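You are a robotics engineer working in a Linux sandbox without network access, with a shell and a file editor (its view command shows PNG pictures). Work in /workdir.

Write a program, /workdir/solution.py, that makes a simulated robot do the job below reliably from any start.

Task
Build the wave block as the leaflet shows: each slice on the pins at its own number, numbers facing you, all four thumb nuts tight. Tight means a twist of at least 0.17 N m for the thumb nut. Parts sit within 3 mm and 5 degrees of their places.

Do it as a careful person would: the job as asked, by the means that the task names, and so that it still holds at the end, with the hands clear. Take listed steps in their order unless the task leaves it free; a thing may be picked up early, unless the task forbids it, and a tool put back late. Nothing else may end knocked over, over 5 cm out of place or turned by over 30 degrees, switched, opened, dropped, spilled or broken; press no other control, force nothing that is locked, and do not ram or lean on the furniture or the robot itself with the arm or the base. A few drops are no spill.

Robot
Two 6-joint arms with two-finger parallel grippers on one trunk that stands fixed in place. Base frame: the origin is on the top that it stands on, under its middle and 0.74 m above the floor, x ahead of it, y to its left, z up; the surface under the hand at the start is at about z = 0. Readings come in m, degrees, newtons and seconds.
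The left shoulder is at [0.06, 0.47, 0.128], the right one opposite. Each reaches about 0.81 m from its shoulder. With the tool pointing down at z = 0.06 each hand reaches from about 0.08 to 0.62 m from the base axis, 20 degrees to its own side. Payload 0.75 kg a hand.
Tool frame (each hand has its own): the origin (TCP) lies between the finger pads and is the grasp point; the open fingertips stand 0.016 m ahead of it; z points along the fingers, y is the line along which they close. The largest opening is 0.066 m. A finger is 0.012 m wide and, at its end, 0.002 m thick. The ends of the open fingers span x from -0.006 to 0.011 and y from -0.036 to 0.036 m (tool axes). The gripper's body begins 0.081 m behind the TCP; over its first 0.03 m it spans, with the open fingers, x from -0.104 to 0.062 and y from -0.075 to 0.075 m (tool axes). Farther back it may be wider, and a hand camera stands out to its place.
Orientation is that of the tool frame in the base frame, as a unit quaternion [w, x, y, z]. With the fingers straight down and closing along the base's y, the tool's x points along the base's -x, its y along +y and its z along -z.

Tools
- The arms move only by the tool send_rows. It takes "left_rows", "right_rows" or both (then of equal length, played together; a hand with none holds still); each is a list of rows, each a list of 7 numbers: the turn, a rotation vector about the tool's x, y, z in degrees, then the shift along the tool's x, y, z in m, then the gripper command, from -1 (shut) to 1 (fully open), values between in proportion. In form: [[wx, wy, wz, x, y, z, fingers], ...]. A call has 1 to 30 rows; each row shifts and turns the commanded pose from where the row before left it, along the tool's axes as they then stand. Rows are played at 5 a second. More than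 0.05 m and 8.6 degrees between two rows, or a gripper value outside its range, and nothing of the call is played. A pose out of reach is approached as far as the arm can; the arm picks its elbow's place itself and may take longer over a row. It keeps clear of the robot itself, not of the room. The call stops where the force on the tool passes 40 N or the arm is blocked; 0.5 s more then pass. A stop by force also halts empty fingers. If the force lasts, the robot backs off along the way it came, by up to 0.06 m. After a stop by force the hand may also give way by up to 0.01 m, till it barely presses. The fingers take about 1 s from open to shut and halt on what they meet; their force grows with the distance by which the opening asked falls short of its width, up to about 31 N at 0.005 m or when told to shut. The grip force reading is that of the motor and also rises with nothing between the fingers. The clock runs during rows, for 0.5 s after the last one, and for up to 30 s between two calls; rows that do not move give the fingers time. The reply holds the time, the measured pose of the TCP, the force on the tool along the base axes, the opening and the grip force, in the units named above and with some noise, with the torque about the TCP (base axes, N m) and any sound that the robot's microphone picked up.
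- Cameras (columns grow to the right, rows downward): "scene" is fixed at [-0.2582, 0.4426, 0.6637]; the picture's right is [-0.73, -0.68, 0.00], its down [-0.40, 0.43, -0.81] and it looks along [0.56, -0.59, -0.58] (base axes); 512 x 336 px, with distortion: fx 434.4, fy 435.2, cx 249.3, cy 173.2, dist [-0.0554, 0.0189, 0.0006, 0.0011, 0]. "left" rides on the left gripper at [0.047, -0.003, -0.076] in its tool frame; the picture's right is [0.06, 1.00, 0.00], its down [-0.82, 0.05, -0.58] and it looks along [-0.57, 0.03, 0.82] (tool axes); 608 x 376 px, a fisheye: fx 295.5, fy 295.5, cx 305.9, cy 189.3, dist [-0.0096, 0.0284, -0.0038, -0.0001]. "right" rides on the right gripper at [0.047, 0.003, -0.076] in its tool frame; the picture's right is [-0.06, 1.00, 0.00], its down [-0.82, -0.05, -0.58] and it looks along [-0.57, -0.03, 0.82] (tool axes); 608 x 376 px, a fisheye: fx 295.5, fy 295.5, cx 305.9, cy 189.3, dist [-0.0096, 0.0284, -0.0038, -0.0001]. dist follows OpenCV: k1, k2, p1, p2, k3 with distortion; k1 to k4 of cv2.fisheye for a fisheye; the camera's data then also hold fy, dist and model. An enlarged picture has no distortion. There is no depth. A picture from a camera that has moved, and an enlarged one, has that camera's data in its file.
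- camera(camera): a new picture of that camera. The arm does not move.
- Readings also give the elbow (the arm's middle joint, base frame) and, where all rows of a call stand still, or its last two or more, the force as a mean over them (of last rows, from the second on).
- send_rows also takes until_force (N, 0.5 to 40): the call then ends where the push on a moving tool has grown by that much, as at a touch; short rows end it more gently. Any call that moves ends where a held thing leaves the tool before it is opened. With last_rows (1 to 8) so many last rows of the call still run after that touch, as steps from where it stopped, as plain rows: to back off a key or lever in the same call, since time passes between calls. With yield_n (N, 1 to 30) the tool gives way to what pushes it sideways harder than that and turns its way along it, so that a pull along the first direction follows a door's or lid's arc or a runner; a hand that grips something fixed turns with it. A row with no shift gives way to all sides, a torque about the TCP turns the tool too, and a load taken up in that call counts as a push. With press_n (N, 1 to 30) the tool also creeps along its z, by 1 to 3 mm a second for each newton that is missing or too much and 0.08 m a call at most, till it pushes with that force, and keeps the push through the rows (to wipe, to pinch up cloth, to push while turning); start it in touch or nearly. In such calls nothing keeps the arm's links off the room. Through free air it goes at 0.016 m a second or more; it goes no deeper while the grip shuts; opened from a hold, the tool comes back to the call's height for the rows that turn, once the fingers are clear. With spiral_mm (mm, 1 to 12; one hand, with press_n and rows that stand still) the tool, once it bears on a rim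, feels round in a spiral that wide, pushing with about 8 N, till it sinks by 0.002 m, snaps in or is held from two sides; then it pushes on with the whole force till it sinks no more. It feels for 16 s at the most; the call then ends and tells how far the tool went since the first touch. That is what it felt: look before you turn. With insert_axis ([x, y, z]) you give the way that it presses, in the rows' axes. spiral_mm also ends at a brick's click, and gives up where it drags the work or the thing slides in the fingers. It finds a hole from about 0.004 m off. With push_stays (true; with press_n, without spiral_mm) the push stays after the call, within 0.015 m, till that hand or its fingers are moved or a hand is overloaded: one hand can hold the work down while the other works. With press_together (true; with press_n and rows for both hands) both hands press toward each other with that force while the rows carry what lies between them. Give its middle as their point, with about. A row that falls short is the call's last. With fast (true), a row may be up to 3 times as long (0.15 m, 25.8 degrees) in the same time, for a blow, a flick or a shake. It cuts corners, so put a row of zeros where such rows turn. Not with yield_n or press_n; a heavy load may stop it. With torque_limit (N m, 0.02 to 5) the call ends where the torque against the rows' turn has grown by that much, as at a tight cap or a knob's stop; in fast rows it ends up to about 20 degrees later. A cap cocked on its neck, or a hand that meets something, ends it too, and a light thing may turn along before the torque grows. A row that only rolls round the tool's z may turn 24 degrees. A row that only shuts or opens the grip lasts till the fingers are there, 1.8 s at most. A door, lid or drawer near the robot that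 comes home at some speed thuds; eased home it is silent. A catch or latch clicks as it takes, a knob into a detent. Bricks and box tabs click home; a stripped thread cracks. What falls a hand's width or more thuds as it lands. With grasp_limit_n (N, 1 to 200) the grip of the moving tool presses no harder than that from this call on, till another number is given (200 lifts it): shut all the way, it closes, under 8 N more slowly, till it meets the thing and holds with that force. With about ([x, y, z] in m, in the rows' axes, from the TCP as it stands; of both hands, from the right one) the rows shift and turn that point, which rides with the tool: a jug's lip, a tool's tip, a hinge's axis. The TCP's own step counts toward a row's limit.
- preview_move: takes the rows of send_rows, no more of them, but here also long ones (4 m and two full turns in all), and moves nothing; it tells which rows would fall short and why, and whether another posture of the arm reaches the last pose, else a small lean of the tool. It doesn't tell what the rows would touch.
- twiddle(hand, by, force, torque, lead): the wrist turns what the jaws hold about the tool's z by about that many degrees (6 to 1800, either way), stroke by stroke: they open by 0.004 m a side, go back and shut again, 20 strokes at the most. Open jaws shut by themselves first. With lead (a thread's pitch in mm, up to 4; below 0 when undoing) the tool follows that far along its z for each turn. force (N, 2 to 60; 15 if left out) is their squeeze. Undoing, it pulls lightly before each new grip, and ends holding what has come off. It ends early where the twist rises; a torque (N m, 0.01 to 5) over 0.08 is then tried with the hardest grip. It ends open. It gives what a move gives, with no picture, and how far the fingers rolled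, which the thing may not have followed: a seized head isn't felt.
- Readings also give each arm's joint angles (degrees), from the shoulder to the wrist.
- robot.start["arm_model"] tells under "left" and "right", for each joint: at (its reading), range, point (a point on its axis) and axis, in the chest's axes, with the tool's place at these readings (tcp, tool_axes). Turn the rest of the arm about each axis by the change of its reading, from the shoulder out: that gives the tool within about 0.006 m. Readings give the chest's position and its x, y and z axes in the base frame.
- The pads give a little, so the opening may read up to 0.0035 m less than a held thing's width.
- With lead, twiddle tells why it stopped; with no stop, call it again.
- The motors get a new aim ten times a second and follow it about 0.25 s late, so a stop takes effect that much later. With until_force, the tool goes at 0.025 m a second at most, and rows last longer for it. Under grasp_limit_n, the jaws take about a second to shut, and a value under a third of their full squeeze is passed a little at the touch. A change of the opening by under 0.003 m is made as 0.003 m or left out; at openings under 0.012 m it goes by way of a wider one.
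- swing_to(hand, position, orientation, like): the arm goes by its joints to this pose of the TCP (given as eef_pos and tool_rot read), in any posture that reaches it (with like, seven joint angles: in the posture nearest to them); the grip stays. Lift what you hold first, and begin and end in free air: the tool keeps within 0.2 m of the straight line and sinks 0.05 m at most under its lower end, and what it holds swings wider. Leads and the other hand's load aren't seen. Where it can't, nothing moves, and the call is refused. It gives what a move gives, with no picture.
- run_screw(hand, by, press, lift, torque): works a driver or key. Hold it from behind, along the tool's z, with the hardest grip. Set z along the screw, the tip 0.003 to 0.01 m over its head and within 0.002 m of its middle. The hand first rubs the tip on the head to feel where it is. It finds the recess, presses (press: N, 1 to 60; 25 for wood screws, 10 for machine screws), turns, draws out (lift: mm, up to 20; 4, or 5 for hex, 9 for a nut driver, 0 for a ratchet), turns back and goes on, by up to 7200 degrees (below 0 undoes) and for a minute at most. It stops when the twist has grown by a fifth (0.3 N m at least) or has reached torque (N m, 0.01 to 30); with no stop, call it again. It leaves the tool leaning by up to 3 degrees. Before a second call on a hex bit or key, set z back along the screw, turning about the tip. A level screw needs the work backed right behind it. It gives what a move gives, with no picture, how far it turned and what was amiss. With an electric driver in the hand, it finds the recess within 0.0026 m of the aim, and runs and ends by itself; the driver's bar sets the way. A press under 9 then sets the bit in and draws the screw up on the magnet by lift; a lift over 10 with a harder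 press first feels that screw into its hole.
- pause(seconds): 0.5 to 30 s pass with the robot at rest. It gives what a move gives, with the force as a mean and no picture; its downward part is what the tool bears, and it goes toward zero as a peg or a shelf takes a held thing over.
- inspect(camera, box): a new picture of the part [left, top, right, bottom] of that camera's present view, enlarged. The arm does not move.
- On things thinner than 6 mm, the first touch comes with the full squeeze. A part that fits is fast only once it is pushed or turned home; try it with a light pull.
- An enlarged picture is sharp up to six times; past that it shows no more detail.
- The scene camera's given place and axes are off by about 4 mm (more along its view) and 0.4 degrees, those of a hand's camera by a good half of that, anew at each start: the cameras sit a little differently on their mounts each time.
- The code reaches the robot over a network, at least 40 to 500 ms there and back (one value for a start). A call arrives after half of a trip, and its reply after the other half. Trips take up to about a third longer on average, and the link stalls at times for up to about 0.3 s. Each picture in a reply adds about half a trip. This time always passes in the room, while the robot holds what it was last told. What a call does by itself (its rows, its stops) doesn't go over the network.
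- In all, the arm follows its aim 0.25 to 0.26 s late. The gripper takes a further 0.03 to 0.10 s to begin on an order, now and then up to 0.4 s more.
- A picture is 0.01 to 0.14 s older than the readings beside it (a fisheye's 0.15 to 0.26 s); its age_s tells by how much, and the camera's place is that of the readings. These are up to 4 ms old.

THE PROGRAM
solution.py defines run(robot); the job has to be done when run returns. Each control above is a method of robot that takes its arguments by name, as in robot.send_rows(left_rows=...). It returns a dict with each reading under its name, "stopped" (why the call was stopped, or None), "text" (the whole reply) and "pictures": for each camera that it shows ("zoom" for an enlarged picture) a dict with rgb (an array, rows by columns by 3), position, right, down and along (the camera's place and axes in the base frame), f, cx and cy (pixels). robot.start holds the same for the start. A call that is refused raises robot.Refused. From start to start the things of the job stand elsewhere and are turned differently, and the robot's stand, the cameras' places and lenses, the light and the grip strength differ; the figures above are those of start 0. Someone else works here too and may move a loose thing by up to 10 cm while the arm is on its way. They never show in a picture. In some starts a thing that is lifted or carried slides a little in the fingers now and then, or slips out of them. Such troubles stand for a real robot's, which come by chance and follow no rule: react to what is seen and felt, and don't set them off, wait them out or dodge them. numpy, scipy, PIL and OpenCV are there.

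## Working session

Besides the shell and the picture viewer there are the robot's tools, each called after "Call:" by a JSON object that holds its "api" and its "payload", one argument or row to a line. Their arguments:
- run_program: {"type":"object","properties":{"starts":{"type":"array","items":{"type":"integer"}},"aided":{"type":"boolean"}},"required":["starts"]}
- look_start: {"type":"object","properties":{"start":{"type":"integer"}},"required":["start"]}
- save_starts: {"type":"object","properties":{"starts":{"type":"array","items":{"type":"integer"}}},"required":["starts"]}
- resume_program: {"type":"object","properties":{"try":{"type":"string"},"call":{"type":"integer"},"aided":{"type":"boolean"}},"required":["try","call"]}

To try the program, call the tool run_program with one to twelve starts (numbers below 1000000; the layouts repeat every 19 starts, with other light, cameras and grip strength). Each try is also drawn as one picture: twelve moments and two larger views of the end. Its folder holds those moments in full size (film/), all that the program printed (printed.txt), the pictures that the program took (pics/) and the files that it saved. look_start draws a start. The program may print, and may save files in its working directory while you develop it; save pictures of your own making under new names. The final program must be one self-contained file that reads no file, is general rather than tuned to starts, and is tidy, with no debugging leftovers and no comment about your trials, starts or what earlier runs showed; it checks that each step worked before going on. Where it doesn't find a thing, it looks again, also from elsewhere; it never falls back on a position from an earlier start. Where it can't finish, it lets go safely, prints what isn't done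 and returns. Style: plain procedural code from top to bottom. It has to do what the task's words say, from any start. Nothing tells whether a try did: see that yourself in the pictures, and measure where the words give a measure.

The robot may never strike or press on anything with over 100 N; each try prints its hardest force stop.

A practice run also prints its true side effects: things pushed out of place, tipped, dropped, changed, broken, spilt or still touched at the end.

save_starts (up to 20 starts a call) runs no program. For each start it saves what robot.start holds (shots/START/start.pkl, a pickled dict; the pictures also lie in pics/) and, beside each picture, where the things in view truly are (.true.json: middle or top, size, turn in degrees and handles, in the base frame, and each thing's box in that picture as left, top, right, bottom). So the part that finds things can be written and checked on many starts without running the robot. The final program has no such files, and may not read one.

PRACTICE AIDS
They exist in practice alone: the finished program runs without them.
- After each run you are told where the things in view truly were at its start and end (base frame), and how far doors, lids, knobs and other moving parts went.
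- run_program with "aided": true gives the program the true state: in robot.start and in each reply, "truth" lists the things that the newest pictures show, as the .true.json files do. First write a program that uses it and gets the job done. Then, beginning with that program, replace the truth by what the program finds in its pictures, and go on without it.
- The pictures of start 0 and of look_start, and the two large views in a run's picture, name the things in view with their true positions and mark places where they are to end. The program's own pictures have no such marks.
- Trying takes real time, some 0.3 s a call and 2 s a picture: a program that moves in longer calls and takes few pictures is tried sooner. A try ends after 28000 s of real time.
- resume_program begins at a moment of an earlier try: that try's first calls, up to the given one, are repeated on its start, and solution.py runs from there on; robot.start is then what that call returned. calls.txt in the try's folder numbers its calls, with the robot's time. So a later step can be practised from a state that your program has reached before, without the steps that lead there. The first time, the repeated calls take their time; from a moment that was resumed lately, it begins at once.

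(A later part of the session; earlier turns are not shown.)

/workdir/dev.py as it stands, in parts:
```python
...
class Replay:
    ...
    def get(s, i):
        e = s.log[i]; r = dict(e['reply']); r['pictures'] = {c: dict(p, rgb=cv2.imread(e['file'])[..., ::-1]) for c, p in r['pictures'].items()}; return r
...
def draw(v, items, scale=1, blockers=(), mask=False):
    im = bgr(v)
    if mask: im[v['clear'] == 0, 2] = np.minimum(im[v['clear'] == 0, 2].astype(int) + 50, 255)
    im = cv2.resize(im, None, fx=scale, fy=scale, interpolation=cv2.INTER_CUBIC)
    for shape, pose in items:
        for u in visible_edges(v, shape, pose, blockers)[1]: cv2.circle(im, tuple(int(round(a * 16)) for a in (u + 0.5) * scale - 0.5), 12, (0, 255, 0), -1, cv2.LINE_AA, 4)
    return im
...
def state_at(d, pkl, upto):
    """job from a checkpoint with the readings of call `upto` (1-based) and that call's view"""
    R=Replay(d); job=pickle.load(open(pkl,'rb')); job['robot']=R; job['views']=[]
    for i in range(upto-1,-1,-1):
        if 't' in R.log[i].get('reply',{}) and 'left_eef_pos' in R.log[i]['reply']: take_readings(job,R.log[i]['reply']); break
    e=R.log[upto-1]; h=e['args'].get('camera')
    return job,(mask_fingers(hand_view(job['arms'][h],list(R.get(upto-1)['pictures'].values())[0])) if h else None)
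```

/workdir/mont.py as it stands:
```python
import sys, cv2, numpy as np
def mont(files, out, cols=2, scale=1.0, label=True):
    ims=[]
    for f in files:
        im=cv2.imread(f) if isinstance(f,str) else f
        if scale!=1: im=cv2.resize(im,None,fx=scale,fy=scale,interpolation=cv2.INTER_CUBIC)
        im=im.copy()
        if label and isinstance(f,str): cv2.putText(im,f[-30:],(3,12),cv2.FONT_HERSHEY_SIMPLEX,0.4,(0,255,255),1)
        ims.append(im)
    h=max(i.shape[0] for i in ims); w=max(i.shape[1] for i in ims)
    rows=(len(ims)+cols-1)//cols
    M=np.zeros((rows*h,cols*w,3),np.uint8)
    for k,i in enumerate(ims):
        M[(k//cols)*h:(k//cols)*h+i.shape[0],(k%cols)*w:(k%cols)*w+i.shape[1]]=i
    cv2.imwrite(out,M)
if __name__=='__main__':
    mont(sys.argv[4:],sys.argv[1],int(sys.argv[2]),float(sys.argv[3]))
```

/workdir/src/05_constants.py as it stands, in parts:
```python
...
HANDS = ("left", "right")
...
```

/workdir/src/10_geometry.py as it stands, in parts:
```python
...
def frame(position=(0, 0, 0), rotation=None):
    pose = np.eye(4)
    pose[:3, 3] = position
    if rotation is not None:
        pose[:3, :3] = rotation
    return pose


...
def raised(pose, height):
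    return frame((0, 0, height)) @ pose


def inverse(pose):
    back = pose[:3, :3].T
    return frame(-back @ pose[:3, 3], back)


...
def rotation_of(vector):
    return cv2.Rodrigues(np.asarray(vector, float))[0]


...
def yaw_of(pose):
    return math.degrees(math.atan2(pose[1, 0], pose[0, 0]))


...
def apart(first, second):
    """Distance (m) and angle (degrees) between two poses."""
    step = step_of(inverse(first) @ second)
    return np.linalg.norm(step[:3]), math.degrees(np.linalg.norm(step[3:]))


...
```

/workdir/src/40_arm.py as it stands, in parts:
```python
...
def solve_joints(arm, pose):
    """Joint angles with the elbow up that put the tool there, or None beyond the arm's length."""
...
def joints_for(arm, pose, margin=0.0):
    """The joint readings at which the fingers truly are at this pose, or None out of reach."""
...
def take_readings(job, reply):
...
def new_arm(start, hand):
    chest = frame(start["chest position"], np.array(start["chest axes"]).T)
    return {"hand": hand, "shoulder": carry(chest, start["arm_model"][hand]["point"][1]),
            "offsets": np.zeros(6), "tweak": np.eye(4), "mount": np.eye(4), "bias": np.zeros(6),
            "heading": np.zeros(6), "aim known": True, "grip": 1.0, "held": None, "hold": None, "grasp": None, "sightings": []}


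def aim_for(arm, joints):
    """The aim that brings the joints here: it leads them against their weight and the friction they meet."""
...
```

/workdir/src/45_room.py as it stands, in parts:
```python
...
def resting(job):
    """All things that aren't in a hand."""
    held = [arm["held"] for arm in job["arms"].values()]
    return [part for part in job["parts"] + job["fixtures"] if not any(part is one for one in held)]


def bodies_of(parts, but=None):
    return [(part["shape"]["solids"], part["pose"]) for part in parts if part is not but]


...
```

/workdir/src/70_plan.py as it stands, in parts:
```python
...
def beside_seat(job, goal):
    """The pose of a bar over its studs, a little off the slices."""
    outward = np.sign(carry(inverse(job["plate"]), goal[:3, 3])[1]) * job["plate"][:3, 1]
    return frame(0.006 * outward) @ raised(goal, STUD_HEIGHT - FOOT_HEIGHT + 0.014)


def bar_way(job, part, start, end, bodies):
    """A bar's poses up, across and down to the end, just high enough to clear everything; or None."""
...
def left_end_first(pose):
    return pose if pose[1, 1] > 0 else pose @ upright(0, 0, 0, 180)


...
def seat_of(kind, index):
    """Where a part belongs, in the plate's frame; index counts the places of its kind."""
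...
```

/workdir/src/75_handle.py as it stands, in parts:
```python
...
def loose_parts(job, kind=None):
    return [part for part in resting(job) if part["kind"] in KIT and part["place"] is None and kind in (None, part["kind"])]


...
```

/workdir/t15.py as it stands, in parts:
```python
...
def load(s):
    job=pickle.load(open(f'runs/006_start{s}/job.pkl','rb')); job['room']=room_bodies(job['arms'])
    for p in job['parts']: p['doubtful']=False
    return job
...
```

```bash
cd /workdir; for s in 2 5 9 18; do echo == $s; tail -n 14 runs/010_start$s/notes.txt | grep -v "^ *File\|~~\|\^\^" | cut -c1-200; done; for s in 4 6 11; do echo == $s; tail -n 16 runs/010_start$s/notes.txt | cut -c1-200; done
```

```text
== 2
[73]   plate [-0.73 -0.72  1.96  0.09  0.2   0.05] 0.70 150
[73]   seated [-0.4  -0.07 -0.13 -0.13  0.09 -0.08] 0.68 177
[73] checkpoint slice0
[73] plan slice 2 [0.27 0.24] last cost 5.07 [('left', 0, 44)]
[76]   refit slice 9 [-0.39 -0.46  0.01] 0.28 0.90 11 15
[76]   refit slice 2 [-0.2  -0.21  1.69] 0.55 0.79 167 168
[77]    settle 0 [ 0.05 -0.15  0.19] 0.18
[79]   refit slice 2 [0.54 0.27 1.27] -0.08 0.72 121 168
[79]    settle 0 [-1.6  -0.67  0.11] 0.56
[80]    settle 1 [-0.3   0.1  -0.91] 0.35
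[81] gripped slice 2 [42.8] 44.00
[82]    settle 0 [-0.43  1.48  2.22] 0.48
[83]    settle 1 [-0.35  1.79 -0.8 ] 0.09
[84] FAILED while holding [(0.0428, array([ 0.27288678, -0.06088507,  0.1274096 ])), (0.0498, array([ 0.31747084, -0.47008406,  0.27123007]))]
== 5
    return play(job, paths, **options)
    stop = take_reply(job, job["robot"].send_rows(**batch, **options), paths)
    take_readings(job, reply)
    arm["pose"] = tool_at(arm, arm["joints"])
    return arm_points(arm, joints + arm["offsets"])[2] @ arm["tweak"]
TypeError: unsupported operand type(s) for +: 'NoneType' and 'float'

== 9
[73]   down [-0.78  0.21 -0.02 -0.11  0.18 -0.14] [ 0.2  0.2 15.8]
[76]   plate [-0.88 -1.49  2.25 -0.03  0.12  0.01] 0.66 151
[76]   seated [-0.67  0.25 -0.13  0.07 -0.19 -0.08] 0.67 177
[76] checkpoint slice0
[76] plan slice 2 [0.24 0.24] last cost 4.82 [('left', 0, 44)]
[79]   refit slice 2 [-0.51  0.59 -1.63] 0.41 0.71 168 168
[80]    settle 0 [-1.25  1.32 -0.96] 0.44
[81]    settle 1 [-1.03  0.63 -0.46] 0.22
[83]   refit slice 2 [ 0.35 -0.31 -0.7 ] -0.19 0.70 123 171
[83]    settle 0 [-1.14 -0.34  0.95] 0.32
[84]    settle 1 [-0.05  0.76 -0.24] 0.19
[85] gripped slice 2 [42.9] 44.00
[86]    settle 0 [0.9  0.58 1.65] 0.43
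[87] FAILED while holding [(0.0429, array([ 0.27428156, -0.06009279,  0.12815859])), (0.0499, array([ 0.31693741, -0.47225185,  0.26668708]))]
== 18
[73]   plate [ 0.01 -1.49  5.45  0.16  0.36 -0.01] 0.63 168
[73]   seated [-0.5  -0.03  0.35  0.06 -0.27 -0.11] 0.71 177
[73] checkpoint slice0
[73] plan slice 2 [0.31 0.23] last cost 4.96 [('left', 0, 44)]
[76]   refit slice 7 [ 0.69 -1.87  0.07] 0.35 0.73 66 94
[76]   refit slice 6 [0. 0. 0.] -0.00 0.00 0 0
[76]   refit slice 2 [ 2.08 -1.11 -0.26] -0.42 0.69 171 172
[77]    settle 0 [ 1.04  0.28 -0.78] 0.41
[79]   refit slice 2 [ 0.96 -0.43  0.11] 0.19 0.67 126 171
[79]    settle 0 [-0.25  1.29 -0.22] 0.42
[80]    settle 1 [-0.63 -0.   -0.45] 0.20
[81] gripped slice 2 [42.9] 44.00
[81] no route left [0.31 0.23 0.04] [ 0.27 -0.06  0.08]
[81] FAILED while holding [(0.0429, array([0.308949  , 0.23437   , 0.04391799])), (0.0499, array([ 0.31920115, -0.46997652,  0.2711082 ]))]
== 4
[401] search_again [ 0.43 -0.15] 3 [('a bar', [0.46, -0.073], 0.96)]
[401] checkpoint again
[401] plan a bar [ 0.46 -0.07] last cost 5.59 [('left', 0, 14), ('right', 0, 14)]
[403]   refit a bar [ 0.1  -1.74 -1.29] 0.06 0.88 120 126
[404]    settle 0 [ 0.36  0.9  -0.36] 0.27
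[406]   refit a bar [-0.2  -0.63 -0.27] -0.07 0.87 80 81
[406]    settle 0 [-0.24  0.99 -1.46] 0.46
[407]    settle 1 [-0.15 -1.29  0.21] 0.12
[408]    settle 2 [-0.04  0.21  2.32] 0.56
[409]    settle 3 [-0.05  1.   -0.87] 0.20
[411]   refit a bar [-0.02  2.68 -1.45] -0.08 0.91 121 126
[412]    settle 0 [-0.04  0.15 -1.37] 0.07
[414]   refit a bar [-0.03  0.44 -1.42] -0.00 0.86 78 80
[414]    settle 0 [0.14 0.1  0.24] 0.23
[415] gripped a bar [13.9, 13.9] 14.00
[415] FAILED while holding [(0.0139, array([0.46308739, 0.07385716, 0.02117497])), (0.0139, array([ 0.45695573, -0.22158447,  0.01997731]))]
== 6
[261]   refit slice 7 [-0.08  0.25 -1.33] -0.12 0.50 164 164
[265] no route right [ 0.14 -0.09  0.19] [ 0.16 -0.02  0.21]
[265] no route right [ 0.14 -0.09  0.19] [ 0.13 -0.    0.2 ]
[267]   again a nut 0.72 3 [-0.31  2.04 -0.89]
[267]   again slice 7 0.75 3 [-0.09  0.42 -0.52]
[267] search_again [ 0.16 -0.02] 3 []
[267] checkpoint again
[267] plan slice 7 [ 0.16 -0.02] last cost 2.97 [('right', -12, 44)]
[269]   refit a nut [ 0.02 -1.63 -0.34] 0.24 0.62 82 82
[269]   refit slice 7 [-0.03 -0.05 -1.29] 0.40 0.49 164 164
[273] no route right [ 0.15 -0.09  0.19] [ 0.16 -0.02  0.21]
[273] no route right [ 0.15 -0.09  0.19] [ 0.13 -0.    0.2 ]
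[275]   again a nut 0.73 3 [ 0.08  1.29 -0.47]
[275]   again slice 7 0.72 3 [-0.   -0.23  0.64]
[275] search_again [ 0.16 -0.02] 3 []
[275] checkpoint again
== 11
[307]    settle 1 [1.38 2.36 1.47] 0.16
[308]    settle 2 [3.1  3.76 8.5 ] 1.06
[309]    settle 3 [2.4  2.36 8.11] 1.06
[310] gripped slice 11 [42.8] 44.00
[311]    settle 0 [ 2.79 -1.66  3.66] 0.69
[312]    settle 1 [ 0.29  0.23 -0.2 ] 0.28
[314]   hold [ 0.18 -0.58 -0.2  -0.74 -0.29 -0.16] 0.64 127
[314]   plate [-1.6  -0.91 -1.42  0.   -0.49 -0.03] 0.54 107
[315]   off [ 0.27  0.35 18.48  0.04  0.11  0.16]
[316]   off [-0.07  0.57 15.49 -0.17  0.13 -0.05]
[317]   enter [-0.22  0.62  7.39 -0.01  0.13 -0.11] [2.3 0.4 2. ]
[318]   down [-1.11  0.74 -0.35 -0.24  0.37 -0.07] [-2.6 -7.  19. ]
[321]   plate [-2.08 -1.19 -1.92 -0.11  0.18  0.05] 0.62 447
[321]   seated [ 0.46  0.39  0.39 -0.35 -0.52  0.49] 0.69 114
[321] checkpoint slice10
[321] MISSING slice 11
```

```bash
cd /workdir; cat > t27.py <<'EOF'
exec(open('dev.py').read())
import warnings; warnings.simplefilter('ignore')
d,hand=sys.argv[1],sys.argv[2]
L=pickle.load(open(d+'/log.pkl','rb')); arm=new_arm(L['start'],hand); job={'arms':{hand:arm}}; take_readings(job,L['start'])
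aim=aim_for(arm,arm['joints']); out=[]
for i,e in enumerate(L['log']):
    if e['call']!='send_rows' or 'reply' not in e: continue
    rows=e['args'].get(hand+'_rows'); q0=arm['joints']; A=[aim]
    for r in rows or []: aim=aim@frame(r[3:6],rotation_of(np.radians(r[:3]))); A.append(aim)
    take_readings(job,e['reply'])
    if not rows: continue
    if 'spiral_mm' in e['args']: print(i+1,'spiral',e['reply']['stopped'])
    if e['reply']['stopped']: aim=arm['read']; print(i+1,'stop'); continue
    if len(rows)>6:
        arm['heading']=np.sign(solve_joints(arm,A[-1])-solve_joints(arm,A[-4])) if solve_joints(arm,A[-1]) is not None and solve_joints(arm,A[-4]) is not None else 0*q0
        m=aim_for(arm,arm['joints']); Q=[solve_joints(arm,a) for a in A]
        print(i+1,(aim[:3,3]-m[:3,3])*1000,'ang %.1f'%apart(aim,m)[1],'minJ3',min(-1 if q is None else round(q[2]) for q in Q),arm['read'][:3,3], e['reply']['text'][e['reply']['text'].rfind('chest axes'):][70:])
EOF
python3 t27.py runs/010_start0 left | awk 'NR%2==0 || /stop|spiral/' | tail -42; grep -B1 "  hold" runs/010_start0/notes.txt | grep hold | cut -c1-70 | head -30
```

```text
33 [0.27 0.51 4.04] ang 0.5 minJ3 40 [ 0.23 -0.05  0.21] 
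37 [-0.04 -1.13  4.61] ang 0.5 minJ3 51 [ 0.28 -0.03  0.19] 
47 [ 0.43 -0.56  1.64] ang 0.1 minJ3 69 [0.33 0.16 0.22] 
55 [ 1.48 -0.98  3.99] ang 0.8 minJ3 72 [0.4  0.17 0.21] 
118 [ 0.46 -0.87  8.77] ang 1.0 minJ3 92 [0.37 0.15 0.1 ] 
130 [-2.74  0.55  4.56] ang 1.1 minJ3 100 [0.32 0.48 0.27] 
205 [-2.    0.14  6.5 ] ang 1.0 minJ3 58 [0.21 0.1  0.15] 
211 [-1.49  1.86  4.12] ang 0.8 minJ3 100 [0.32 0.48 0.27] 
261 [-1.73 -1.64  4.97] ang 0.7 minJ3 115 [0.14 0.1  0.06] 
308 [-0.73 -0.93  9.5 ] ang 0.8 minJ3 73 [0.42 0.11 0.12] 
322 [-3.53  2.46  5.7 ] ang 1.0 minJ3 100 [0.32 0.48 0.27] 
375 [-3.88  1.38  7.18] ang 0.9 minJ3 35 [0.26 0.   0.15] 
385 [-3.67 -0.01  3.43] ang 0.8 minJ3 42 [0.32 0.48 0.27] 
418 [-3.73 -1.43  6.73] ang 1.1 minJ3 55 [0.19 0.01 0.08] 
424 spiral stopped in row 3 (left hand): it sank and bears again, or is held from two sides; the commanded pose is now the measured one
424 stop
432 spiral stopped in row 3 (left hand): it sank and bears again, or is held from two sides; the commanded pose is now the measured one
432 stop
439 [ -0.92   3.38 -13.93] ang 1.4 minJ3 39 [ 0.36 -0.    0.06] 
465 [-2.44  4.23 -9.94] ang 1.5 minJ3 65 [0.11 0.03 0.05] 
[67]   hold [ 1.3   0.39 -3.34 -0.04 -3.79 -0.05] 0.43 130
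[88]   hold [-0.6   0.23 -0.15  0.07  0.1   0.1 ] 0.60 111
[109]   hold [-0.34  0.44 -4.28  0.42 -0.07 -0.19] 0.67 129
[126]   hold [-1.22  0.38  0.25  0.29  0.61 -0.14] 0.70 120
[142]   hold [-0.47  0.24 -0.04  0.04  0.14 -0.07] 0.68 113
[162]   hold [ 0.28  0.37  0.13  0.26  0.24 -0.1 ] 0.58 118
[188]   hold [-0.22  0.38  0.68  0.15  0.71  0.08] 0.60 103
[207]   hold [ 1.22  0.27 -5.97  0.13 -1.8  -0.02] 0.76 128
[224]   hold [-0.6   0.33  0.45  0.15  0.92 -0.23] 0.70 109
[244]   hold [ 0.16  0.29  1.25  0.04  1.22 -0.2 ] 0.64 115
[262]   hold [-0.23  0.22  0.06 -0.08 -0.37 -0.11] 0.70 118
[278]   hold [-0.89  0.25  0.48  0.25  0.64 -0.11] 0.75 115
[299]   hold [ 0.39  0.15  0.55  0.14 -0.62  0.01] 0.67 116
[318]   hold [ 0.21  0.23 -0.25  0.18  0.18  0.06] 0.65 122
[341]   hold [ 2.27  0.16 -3.5  -0.09 -3.63  0.04] 0.41 114
[360]   hold [ 0.29  0.33  0.2   0.12 -2.46 -0.27] 0.58 100
[377]   hold [-0.17 -0.14  1.63  1.78 -0.02 -0.27] 0.85 60
[397]   hold [-0.04 -0.06 -0.74  0.35  0.04 -0.16] 0.79 51
[419]   hold [ 0.46  2.29  6.59 -1.21 -0.01  0.11] 0.64 120
[420]   hold [ 0.51  0.39 -1.24 -0.24  0.02 -0.15] 0.77 76
[427]   hold [ 0.34 -0.13  2.63 -3.24 -0.01  0.29] 0.45 120
[428]   hold [-0.34 -0.69  4.99  0.98 -0.03  0.17] 0.70 72
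[453]   hold [ 0.2  -0.66  5.11 -0.15  0.14  0.1 ] 0.84 70
[454]   hold [-0.18  1.32  0.17  0.32 -0.07  0.19] 0.78 74
```

```bash
cd /workdir; python3 t27.py runs/010_start0 right | grep -A2 stop$ | head -30; grep -c spiral runs/010_start*/notes.txt; awk '/checkpoint bar0/{f=1} /checkpoint bar1/{f=0} f' runs/010_start0/notes.txt | head -18; cat > t28.py <<'EOF'
exec(open('dev.py').read())
d='runs/010_start0'; R=Replay(d)
print([(i+1,e['args']['camera']) for i,e in enumerate(R.log) if e['call']=='camera' and 438<i<456])
ims=[]
for c in [i+1 for i,e in enumerate(R.log) if e['call']=='camera' and 441<i<454 and e['args']['camera']=='left'][-2:]+[454]:
    job,v=state_at(d,d+'/job_bar_452.pkl',c); arm=job['arms'][v['hand']]
    ims.append(draw(v,[(arm['held']['shape'],v['tool']@arm['hold'])],1.5))
mont(ims,'v/a.png',2)
EOF
python3 t28.py
```

```text
71 stop
85 [ 2.23  1.03 -9.02] ang 0.9 minJ3 51 [ 0.22 -0.06  0.16] 
96 [-0.09 -2.   -2.83] ang 1.4 minJ3 94 [ 0.45 -0.5   0.11] 
runs/010_start0/notes.txt:3
runs/010_start11/notes.txt:0
runs/010_start18/notes.txt:0
runs/010_start2/notes.txt:0
runs/010_start4/notes.txt:1
runs/010_start5/notes.txt:0
runs/010_start6/notes.txt:0
runs/010_start9/notes.txt:0
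[438] checkpoint bar0
[438] plan a bar [ 0.36 -0.15] last cost 5.50 [('left', 0, 14), ('right', 0, 14)]
[440]   refit a bar [ 1.74 -2.14 -0.31] 0.02 0.94 166 127
[441]    settle 0 [ 0.66 -1.4   2.43] 0.59
[442]    settle 1 [-0.46 -0.04  0.62] 0.22
[444]   refit a bar [ 0.2   0.02 -0.04] 0.03 0.87 80 82
[444]    settle 0 [-0.25 -0.57  0.77] 0.22
[446]   refit a bar [-1.46  2.3  -1.24] -0.11 0.85 127 126
[447]    settle 0 [-0.93  1.58  2.71] 0.39
[448]    settle 1 [-0.34  0.98  0.61] 0.40
[450]   refit a bar [-0.58  0.57 -1.38] 0.05 0.87 78 80
[450]    settle 0 [-0.02 -0.02  0.6 ] 0.15
[451] gripped a bar [13.8, 13.8] 14.00
[452] checkpoint bar
[453]   hold [ 0.2  -0.66  5.11 -0.15  0.14  0.1 ] 0.84 70
[453]   plate [ 0.35  0.79  0.53 -0.03  0.31  0.09] 0.67 390
[454]   hold [-0.18  1.32  0.17  0.32 -0.07  0.19] 0.78 74
[454]   plate [-0.05 -0.39 -0.56  0.36  0.04 -0.05] 0.57 395
[(440, 'left'), (444, 'left'), (446, 'right'), (450, 'right'), (453, 'left'), (454, 'right')]
```

View /workdir/v/a.png

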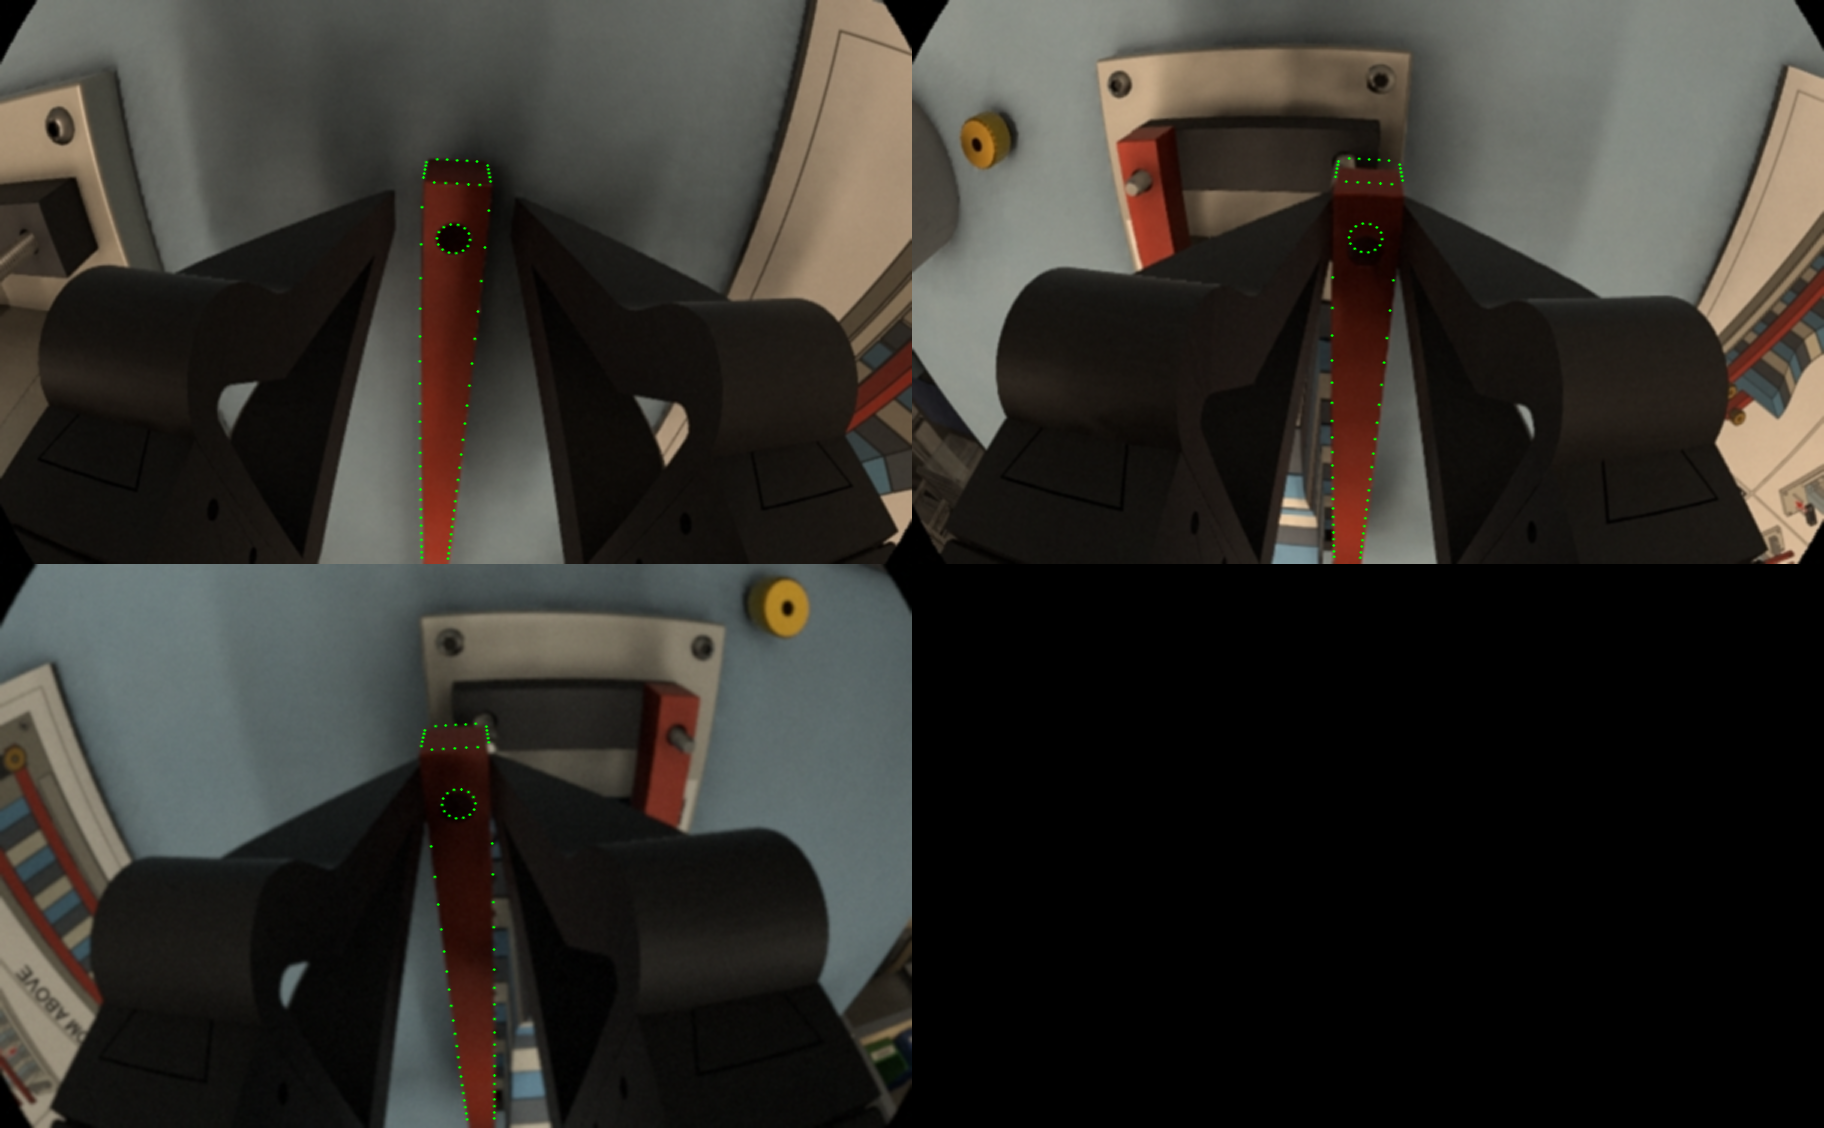

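```bash
cd /workdir; cat > t29.py <<'EOF'
exec(open('dev.py').read())
L=pickle.load(open(sys.argv[1]+'/log.pkl','rb')); a,b=int(sys.argv[2]),int(sys.argv[3])
for i in range(a-1,b):
    e=L['log'][i]; r=e.get('reply',{})
    if 'left_eef_pos' in r: print(i+1,r['t'],[k[:-5]+str(len(v)) for k,v in e['args'].items() if 'rows' in k],*[str(np.array(r[h+'_eef_pos'])*1000)+str(np.array(r[h+'_wrist_force']))+'%.1f'%(r[h+'_finger_gap']*1000) for h in HANDS])
EOF
python3 t29.py runs/010_start0 441 452; python3 t29.py runs/010_start0 100 110;  python3 t29.py runs/010_start0 200 208; grep "^\[10[0-9]\]\|^\[20[0-8]\]" runs/010_start0/notes.txt
```

```text
441 705.6 ['left2'] [367.4  -2.2  40.5][ 2.3 -3.8  3.4]27.7 [ 195.6 -287.   112.2][ 0.9  1.6 -2.8]19.8
442 706.6 ['left2'] [366.3  -0.8  38.7][-4.1  6.4 -0.5]27.7 [ 195.7 -286.9  112.3][ 1.2  1.5 -1.5]19.8
443 707.8 ['left3'] [366.5  -1.3  19.1][ 2.  -2.6  2.8]27.7 [ 195.7 -286.8  112.5][ 0.7  2.2 -2. ]19.8
445 711.5 ['right14'] [366.2  -0.8  17.2][-1.4  2.4  2. ]27.7 [ 370.8 -299.4   65. ][ 0.5 -0.3  4. ]47.8
447 712.8 ['right2'] [366.2  -0.8  16.9][-1.2  3.1  1.4]27.7 [ 366.7 -295.2   43.4][ 1.8 -0.6  3.4]27.8
448 713.8 ['right2'] [366.1  -0.8  16.7][-1.3  1.5  1.7]27.7 [ 367.3 -295.8   41.3][0.9 1.4 2.6]27.8
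449 715.1 ['right3'] [366.1  -0.8  16.3][-2.   3.1  1.6]27.7 [ 367.2 -296.2   21. ][1.5 0.9 2.4]27.8
451 716.6 ['left1', 'right1'] [365.8  -0.8  14.6][ 3.3 -6.6  7.2]13.8 [ 366.8 -296.6   20. ][1.6 2.4 9.5]13.8
452 722.0 ['left24', 'right24'] [266.    2.9  81.2][ 0.8 -3.1  1.8]13.8 [ 262.7 -292.8   89.9][0.9 1.  3.3]13.8
100 160.7 ['right5'] [320.  477.9 269.1][-0.9  0.4  0.4]65.9 [ 449.1 -494.7   42.8][-0.3 -0.6  2.6]57.9
102 162.0 ['right2'] [320.  477.9 269.1][0.  0.2 0.2]65.9 [ 448.2 -495.1   41.8][-6.2  0.3  0.3]57.9
103 163.5 ['right1'] [320.  477.9 269.1][-0.3 -0.1  0.5]65.9 [ 448.6 -495.2   41.9][-6.2  1.  -0.2]42.9
104 168.4 ['right21'] [320.  477.9 269.1][ 0.3 -0.5  0. ]65.9 [227.  -75.5 164. ][ 1.8  2.9 -0.4]42.9
105 169.4 ['right2'] [320.  477.9 269.1][-0.2 -0.4  0.7]65.9 [225.5 -77.8 167.7][3.5 8.  1.7]42.9
106 170.4 ['right2'] [320.  477.9 269.1][-0.3  0.  -1.1]65.9 [224.8 -79.7 164.9][0.7 0.3 1.4]42.9
107 171.5 ['right2'] [320.  477.9 269.1][-0.6  0.1  0.5]65.9 [224.8 -78.8 164.1][-3.6 -6.3 -2.6]42.9
108 173.1 ['right5'] [320.  477.9 269.1][0.2 0.1 0.2]65.9 [225.9 -77.7  82.6][1.6 1.2 2.3]42.9
110 174.4 ['right2'] [320.  477.9 269.1][ 0.  -0.3  0. ]65.9 [223.6 -75.3  81.6][-3.1 -7.4 -1.3]42.9
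200 316.6 ['left4'] [454.5 200.1  43.3][ 2.  -2.4  2.2]57.9 [ 321.1 -472.1  266.3][ 2.1  0.1 -1.1]49.9
202 317.9 ['left2'] [453.7 199.5  41. ][-6.1  5.5 -0.3]57.9 [ 321.  -472.1  266.5][ 2.9  0.6 -0.6]49.9
203 318.9 ['left2'] [454.2 198.5  42.8][ 0.2 -0.8 -3.3]57.9 [ 321.  -472.1  266.6][ 2.1  0.3 -0.5]49.9
204 320.5 ['left1'] [454.4 198.2  43.4][ 3.6 -1.5  0.4]42.9 [ 321.  -472.1  266.7][ 2.2 -0.7  0.5]49.9
205 327.2 ['left30'] [208.9  95.6 146.1][ 2.8 -8.5  0.4]42.9 [ 320.8 -472.   267.7][ 2.8 -0.2 -0.4]49.9
206 330.3 ['left12'] [143.2 102.2  54.4][ 0.2 -1.8  2.4]42.9 [ 320.7 -472.   268. ][2.2 0.1 0.3]49.9
208 331.5 ['left2'] [142.8 101.6  52.9][-0.3  6.6 -1.1]42.9 [ 320.6 -472.   268.1][2.5 0.8 0.8]49.9
[101]   refit slice 3 [-0.68 -0.38 -1.19] -0.13 0.51 148 177
[101]    settle 0 [0.4  1.19 0.67] 0.56
[102]    settle 1 [-0.5   0.78 -0.29] 0.26
[103] gripped slice 3 [42.9] 44.00
[104]    settle 0 [2.29 3.06 1.26] 1.13
[105]    settle 1 [0.77 0.77 4.93] 1.08
[106]    settle 2 [ 0.05 -1.12  2.19] 0.31
[107]    settle 3 [ 0.05 -0.23  1.39] 0.35
[109]   hold [-0.34  0.44 -4.28  0.42 -0.07 -0.19] 0.67 129
[109]   plate [-0.71 -0.58 -0.21  0.04  0.04  0.23] 0.66 91
[201]   refit slice 7 [-0.09  0.06  0.62] 0.20 0.58 148 165
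[201]    settle 0 [0.79 1.56 0.47] 0.23
[202]    settle 1 [ 0.02  0.92 -1.77] 0.40
[203]    settle 2 [ 0.5  -0.04  0.01] 0.25
[204] gripped slice 7 [42.9] 44.00
[207]   hold [ 1.22  0.27 -5.97  0.13 -1.8  -0.02] 0.76 128
```

```bash
cd /workdir; cat > t30.py <<'EOF'
import glob,re,sys,numpy as np,collections
D=collections.defaultdict(list)
for f in sorted(glob.glob('runs/%s*/notes.txt'%sys.argv[1])):
    for l in open(f):
        m=re.match(r'\[(\d+)\]\s+(refit|hold|plate|seated|again) (.*)',l)
        if not m: continue
        w=l.split(); k=m.group(2)
        if k=='refit':
            s,c,wh=float(w[-3]),int(w[-2]),int(w[-1]); kind=w[2] if w[2]=='slice' else w[3]
            if kind=='slice': kind+=['blue','white','dark'][int(w[3])%3]
            if c>=max(25,.3*wh): D[k+' '+kind].append(s)
        elif k!='again': D[k].append(float(w[-2]))
for k,v in sorted(D.items()): v=np.sort(v); print(k.ljust(18),len(v),v[:12].round(2),'med',np.median(v))
EOF
python3 t30.py 010; cat > t31.py <<'EOF'
exec(open('dev.py').read())
for s in (0,2,4,5,6,9,11,18):
    L=pickle.load(open(f'runs/010_start{s}/log.pkl','rb')); o=[]
    for i,e in enumerate(L['log']):
        r=e.get('reply',{})
        for h in HANDS:
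            if h+'_rows' in e['args'] and i>56 and r[h+'_joint angles'][3]<42: o.append('%d%s:%d'%(i+1,h[0],r[h+'_joint angles'][3]))
    print(s,' '.join(o))
d='runs/010_start4'; job,_=state_at(d,d+'/job_again_401.pkl',414); R=Replay(d); take_readings(job,R.log[414]['reply'])
part=loose_parts(job,'bar')[0]; goal=job['plate']@seat_of('bar',1); bodies=bodies_of(resting(job),part)
print(part['pose'][:3,3],yaw_of(part['pose']),job['fixtures'][1]['pose'][:3,3])
for dz in (0,-0.003):
  way=bar_way(job,part,raised(left_end_first(part['pose']),dz),beside_seat(job,goal),bodies); print(way and [(w[:3,3]*1000).round() for w in way][::3])
  for h,arm in job['arms'].items(): print([None if joints_for(arm,w@inverse(way[0])@arm['pose'],-3) is None else round(joints_for(arm,w@inverse(way[0])@arm['pose'],-3)[2]) for w in way])
EOF
python3 t31.py;  awk '/checkpoint bar0/{f=1} f' runs/010_start4/notes.txt | head -16
```

```text
hold               71 [0.26 0.41 0.43 0.45 0.5  0.58 0.58 0.58 0.6  0.6  0.6  0.61] med 0.7
plate              112 [0.5  0.51 0.52 0.53 0.54 0.54 0.55 0.56 0.56 0.57 0.57 0.57] med 0.66
refit bar          24 [0.03 0.78 0.81 0.82 0.82 0.85 0.85 0.86 0.87 0.87 0.87 0.87] med 0.87
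refit nut          42 [0.53 0.59 0.59 0.6  0.6  0.62 0.62 0.62 0.62 0.62 0.63 0.64] med 0.715
refit sliceblue    52 [0.32 0.49 0.5  0.51 0.52 0.52 0.55 0.55 0.56 0.57 0.57 0.57] med 0.69
refit slicedark    58 [0.59 0.61 0.62 0.62 0.63 0.63 0.64 0.64 0.65 0.65 0.66 0.66] med 0.72
refit slicewhite   71 [0.31 0.49 0.49 0.49 0.5  0.5  0.5  0.52 0.52 0.55 0.56 0.57] med 0.7
refit spacer       11 [0.77 0.77 0.77 0.8  0.83 0.84 0.87 0.87 0.88 0.89 0.94] med 0.84
seated             55 [0.59 0.6  0.61 0.62 0.64 0.64 0.65 0.67 0.67 0.67 0.67 0.68] med 0.71
0 170r:15 172r:18 173r:21 174r:21 175r:23 176r:21 177r:34 179r:35 180r:34 181r:34 182r:34 375l:33
2 82l:23 83l:22 84l:35 85l:35
4 211l:20 213l:20 214l:22 215l:33 217l:35 218l:35 219l:34 220l:34 296r:24 298r:22 299r:19 300r:20 301r:35 303r:35 304r:35 305r:35 341r:23 342r:27 344r:25 345r:25 346r:27 350r:38
5 84l:18 85l:19 86l:15
6 188r:35 190r:35
9 86l:18 87l:36 88l:36
11 134l:41 136l:37 137l:38 256r:34 258r:29 259r:29 260r:28 261r:26 262r:26 263r:40 265r:41 266r:41 298r:32 300r:26 301r:26 302r:26 303r:25 304r:25 305r:39 307r:39 308r:39 309r:40 310r:40
18 
[ 0.46 -0.07 -0.  ] 178.95482085973077 [ 0.52 -0.13  0.  ]
[array([460., -73.,  13.]), array([460., -73.,  56.]), array([460., -73.,  98.]), array([460., -73., 126.]), array([411., -97., 126.]), array([ 361., -121.,  126.]), array([ 312., -145.,  126.]), array([ 312., -145.,  114.]), array([ 312., -145.,   78.])]
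[49, 48, 46, 44, 42, 39, 36, 31, 25, 25, 33, 38, 41, 44, 47, 48, 50, 51, 52, 52, 52, 54, 56, 58, 59, 61]
[87, 86, 85, 84, 83, 81, 80, 78, 76, 76, 82, 87, 92, 96, 101, 105, 109, 112, 116, 116, 116, 118, 119, 120, 122, 123]
[array([460., -73.,  11.]), array([460., -73.,  54.]), array([460., -73.,  97.]), array([460., -73., 126.]), array([411., -97., 126.]), array([ 361., -121.,  126.]), array([ 312., -145.,  126.]), array([ 312., -145.,  114.]), array([ 312., -145.,   78.])]
[49, 48, 46, 44, 42, 39, 35, 31, 24, 24, 32, 37, 41, 44, 46, 48, 49, 50, 51, 51, 51, 53, 55, 57, 59, 60]
[87, 86, 85, 84, 83, 81, 80, 78, 76, 76, 81, 87, 91, 96, 100, 104, 108, 112, 116, 116, 116, 117, 119, 120, 121, 123]
[392] checkpoint bar0
[392] plan a bar [ 0.43 -0.15] last cost 7.53 [('left', -25, 14), ('right', 0, 14)]
[394]   refit a bar [ 1.86 -0.03  0.02] -0.92 0.03 166 126
[401]   again a bar 0.08 3 [ 1.23 -0.07  0.82]
[401] search_again [ 0.43 -0.15] 3 [('a bar', [0.46, -0.073], 0.96)]
[401] checkpoint again
[401] plan a bar [ 0.46 -0.07] last cost 5.59 [('left', 0, 14), ('right', 0, 14)]
[403]   refit a bar [ 0.1  -1.74 -1.29] 0.06 0.88 120 126
[404]    settle 0 [ 0.36  0.9  -0.36] 0.27
[406]   refit a bar [-0.2  -0.63 -0.27] -0.07 0.87 80 81
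[406]    settle 0 [-0.24  0.99 -1.46] 0.46
[407]    settle 1 [-0.15 -1.29  0.21] 0.12
[408]    settle 2 [-0.04  0.21  2.32] 0.56
[409]    settle 3 [-0.05  1.   -0.87] 0.20
[411]   refit a bar [-0.02  2.68 -1.45] -0.08 0.91 121 126
[412]    settle 0 [-0.04  0.15 -1.37] 0.07
```

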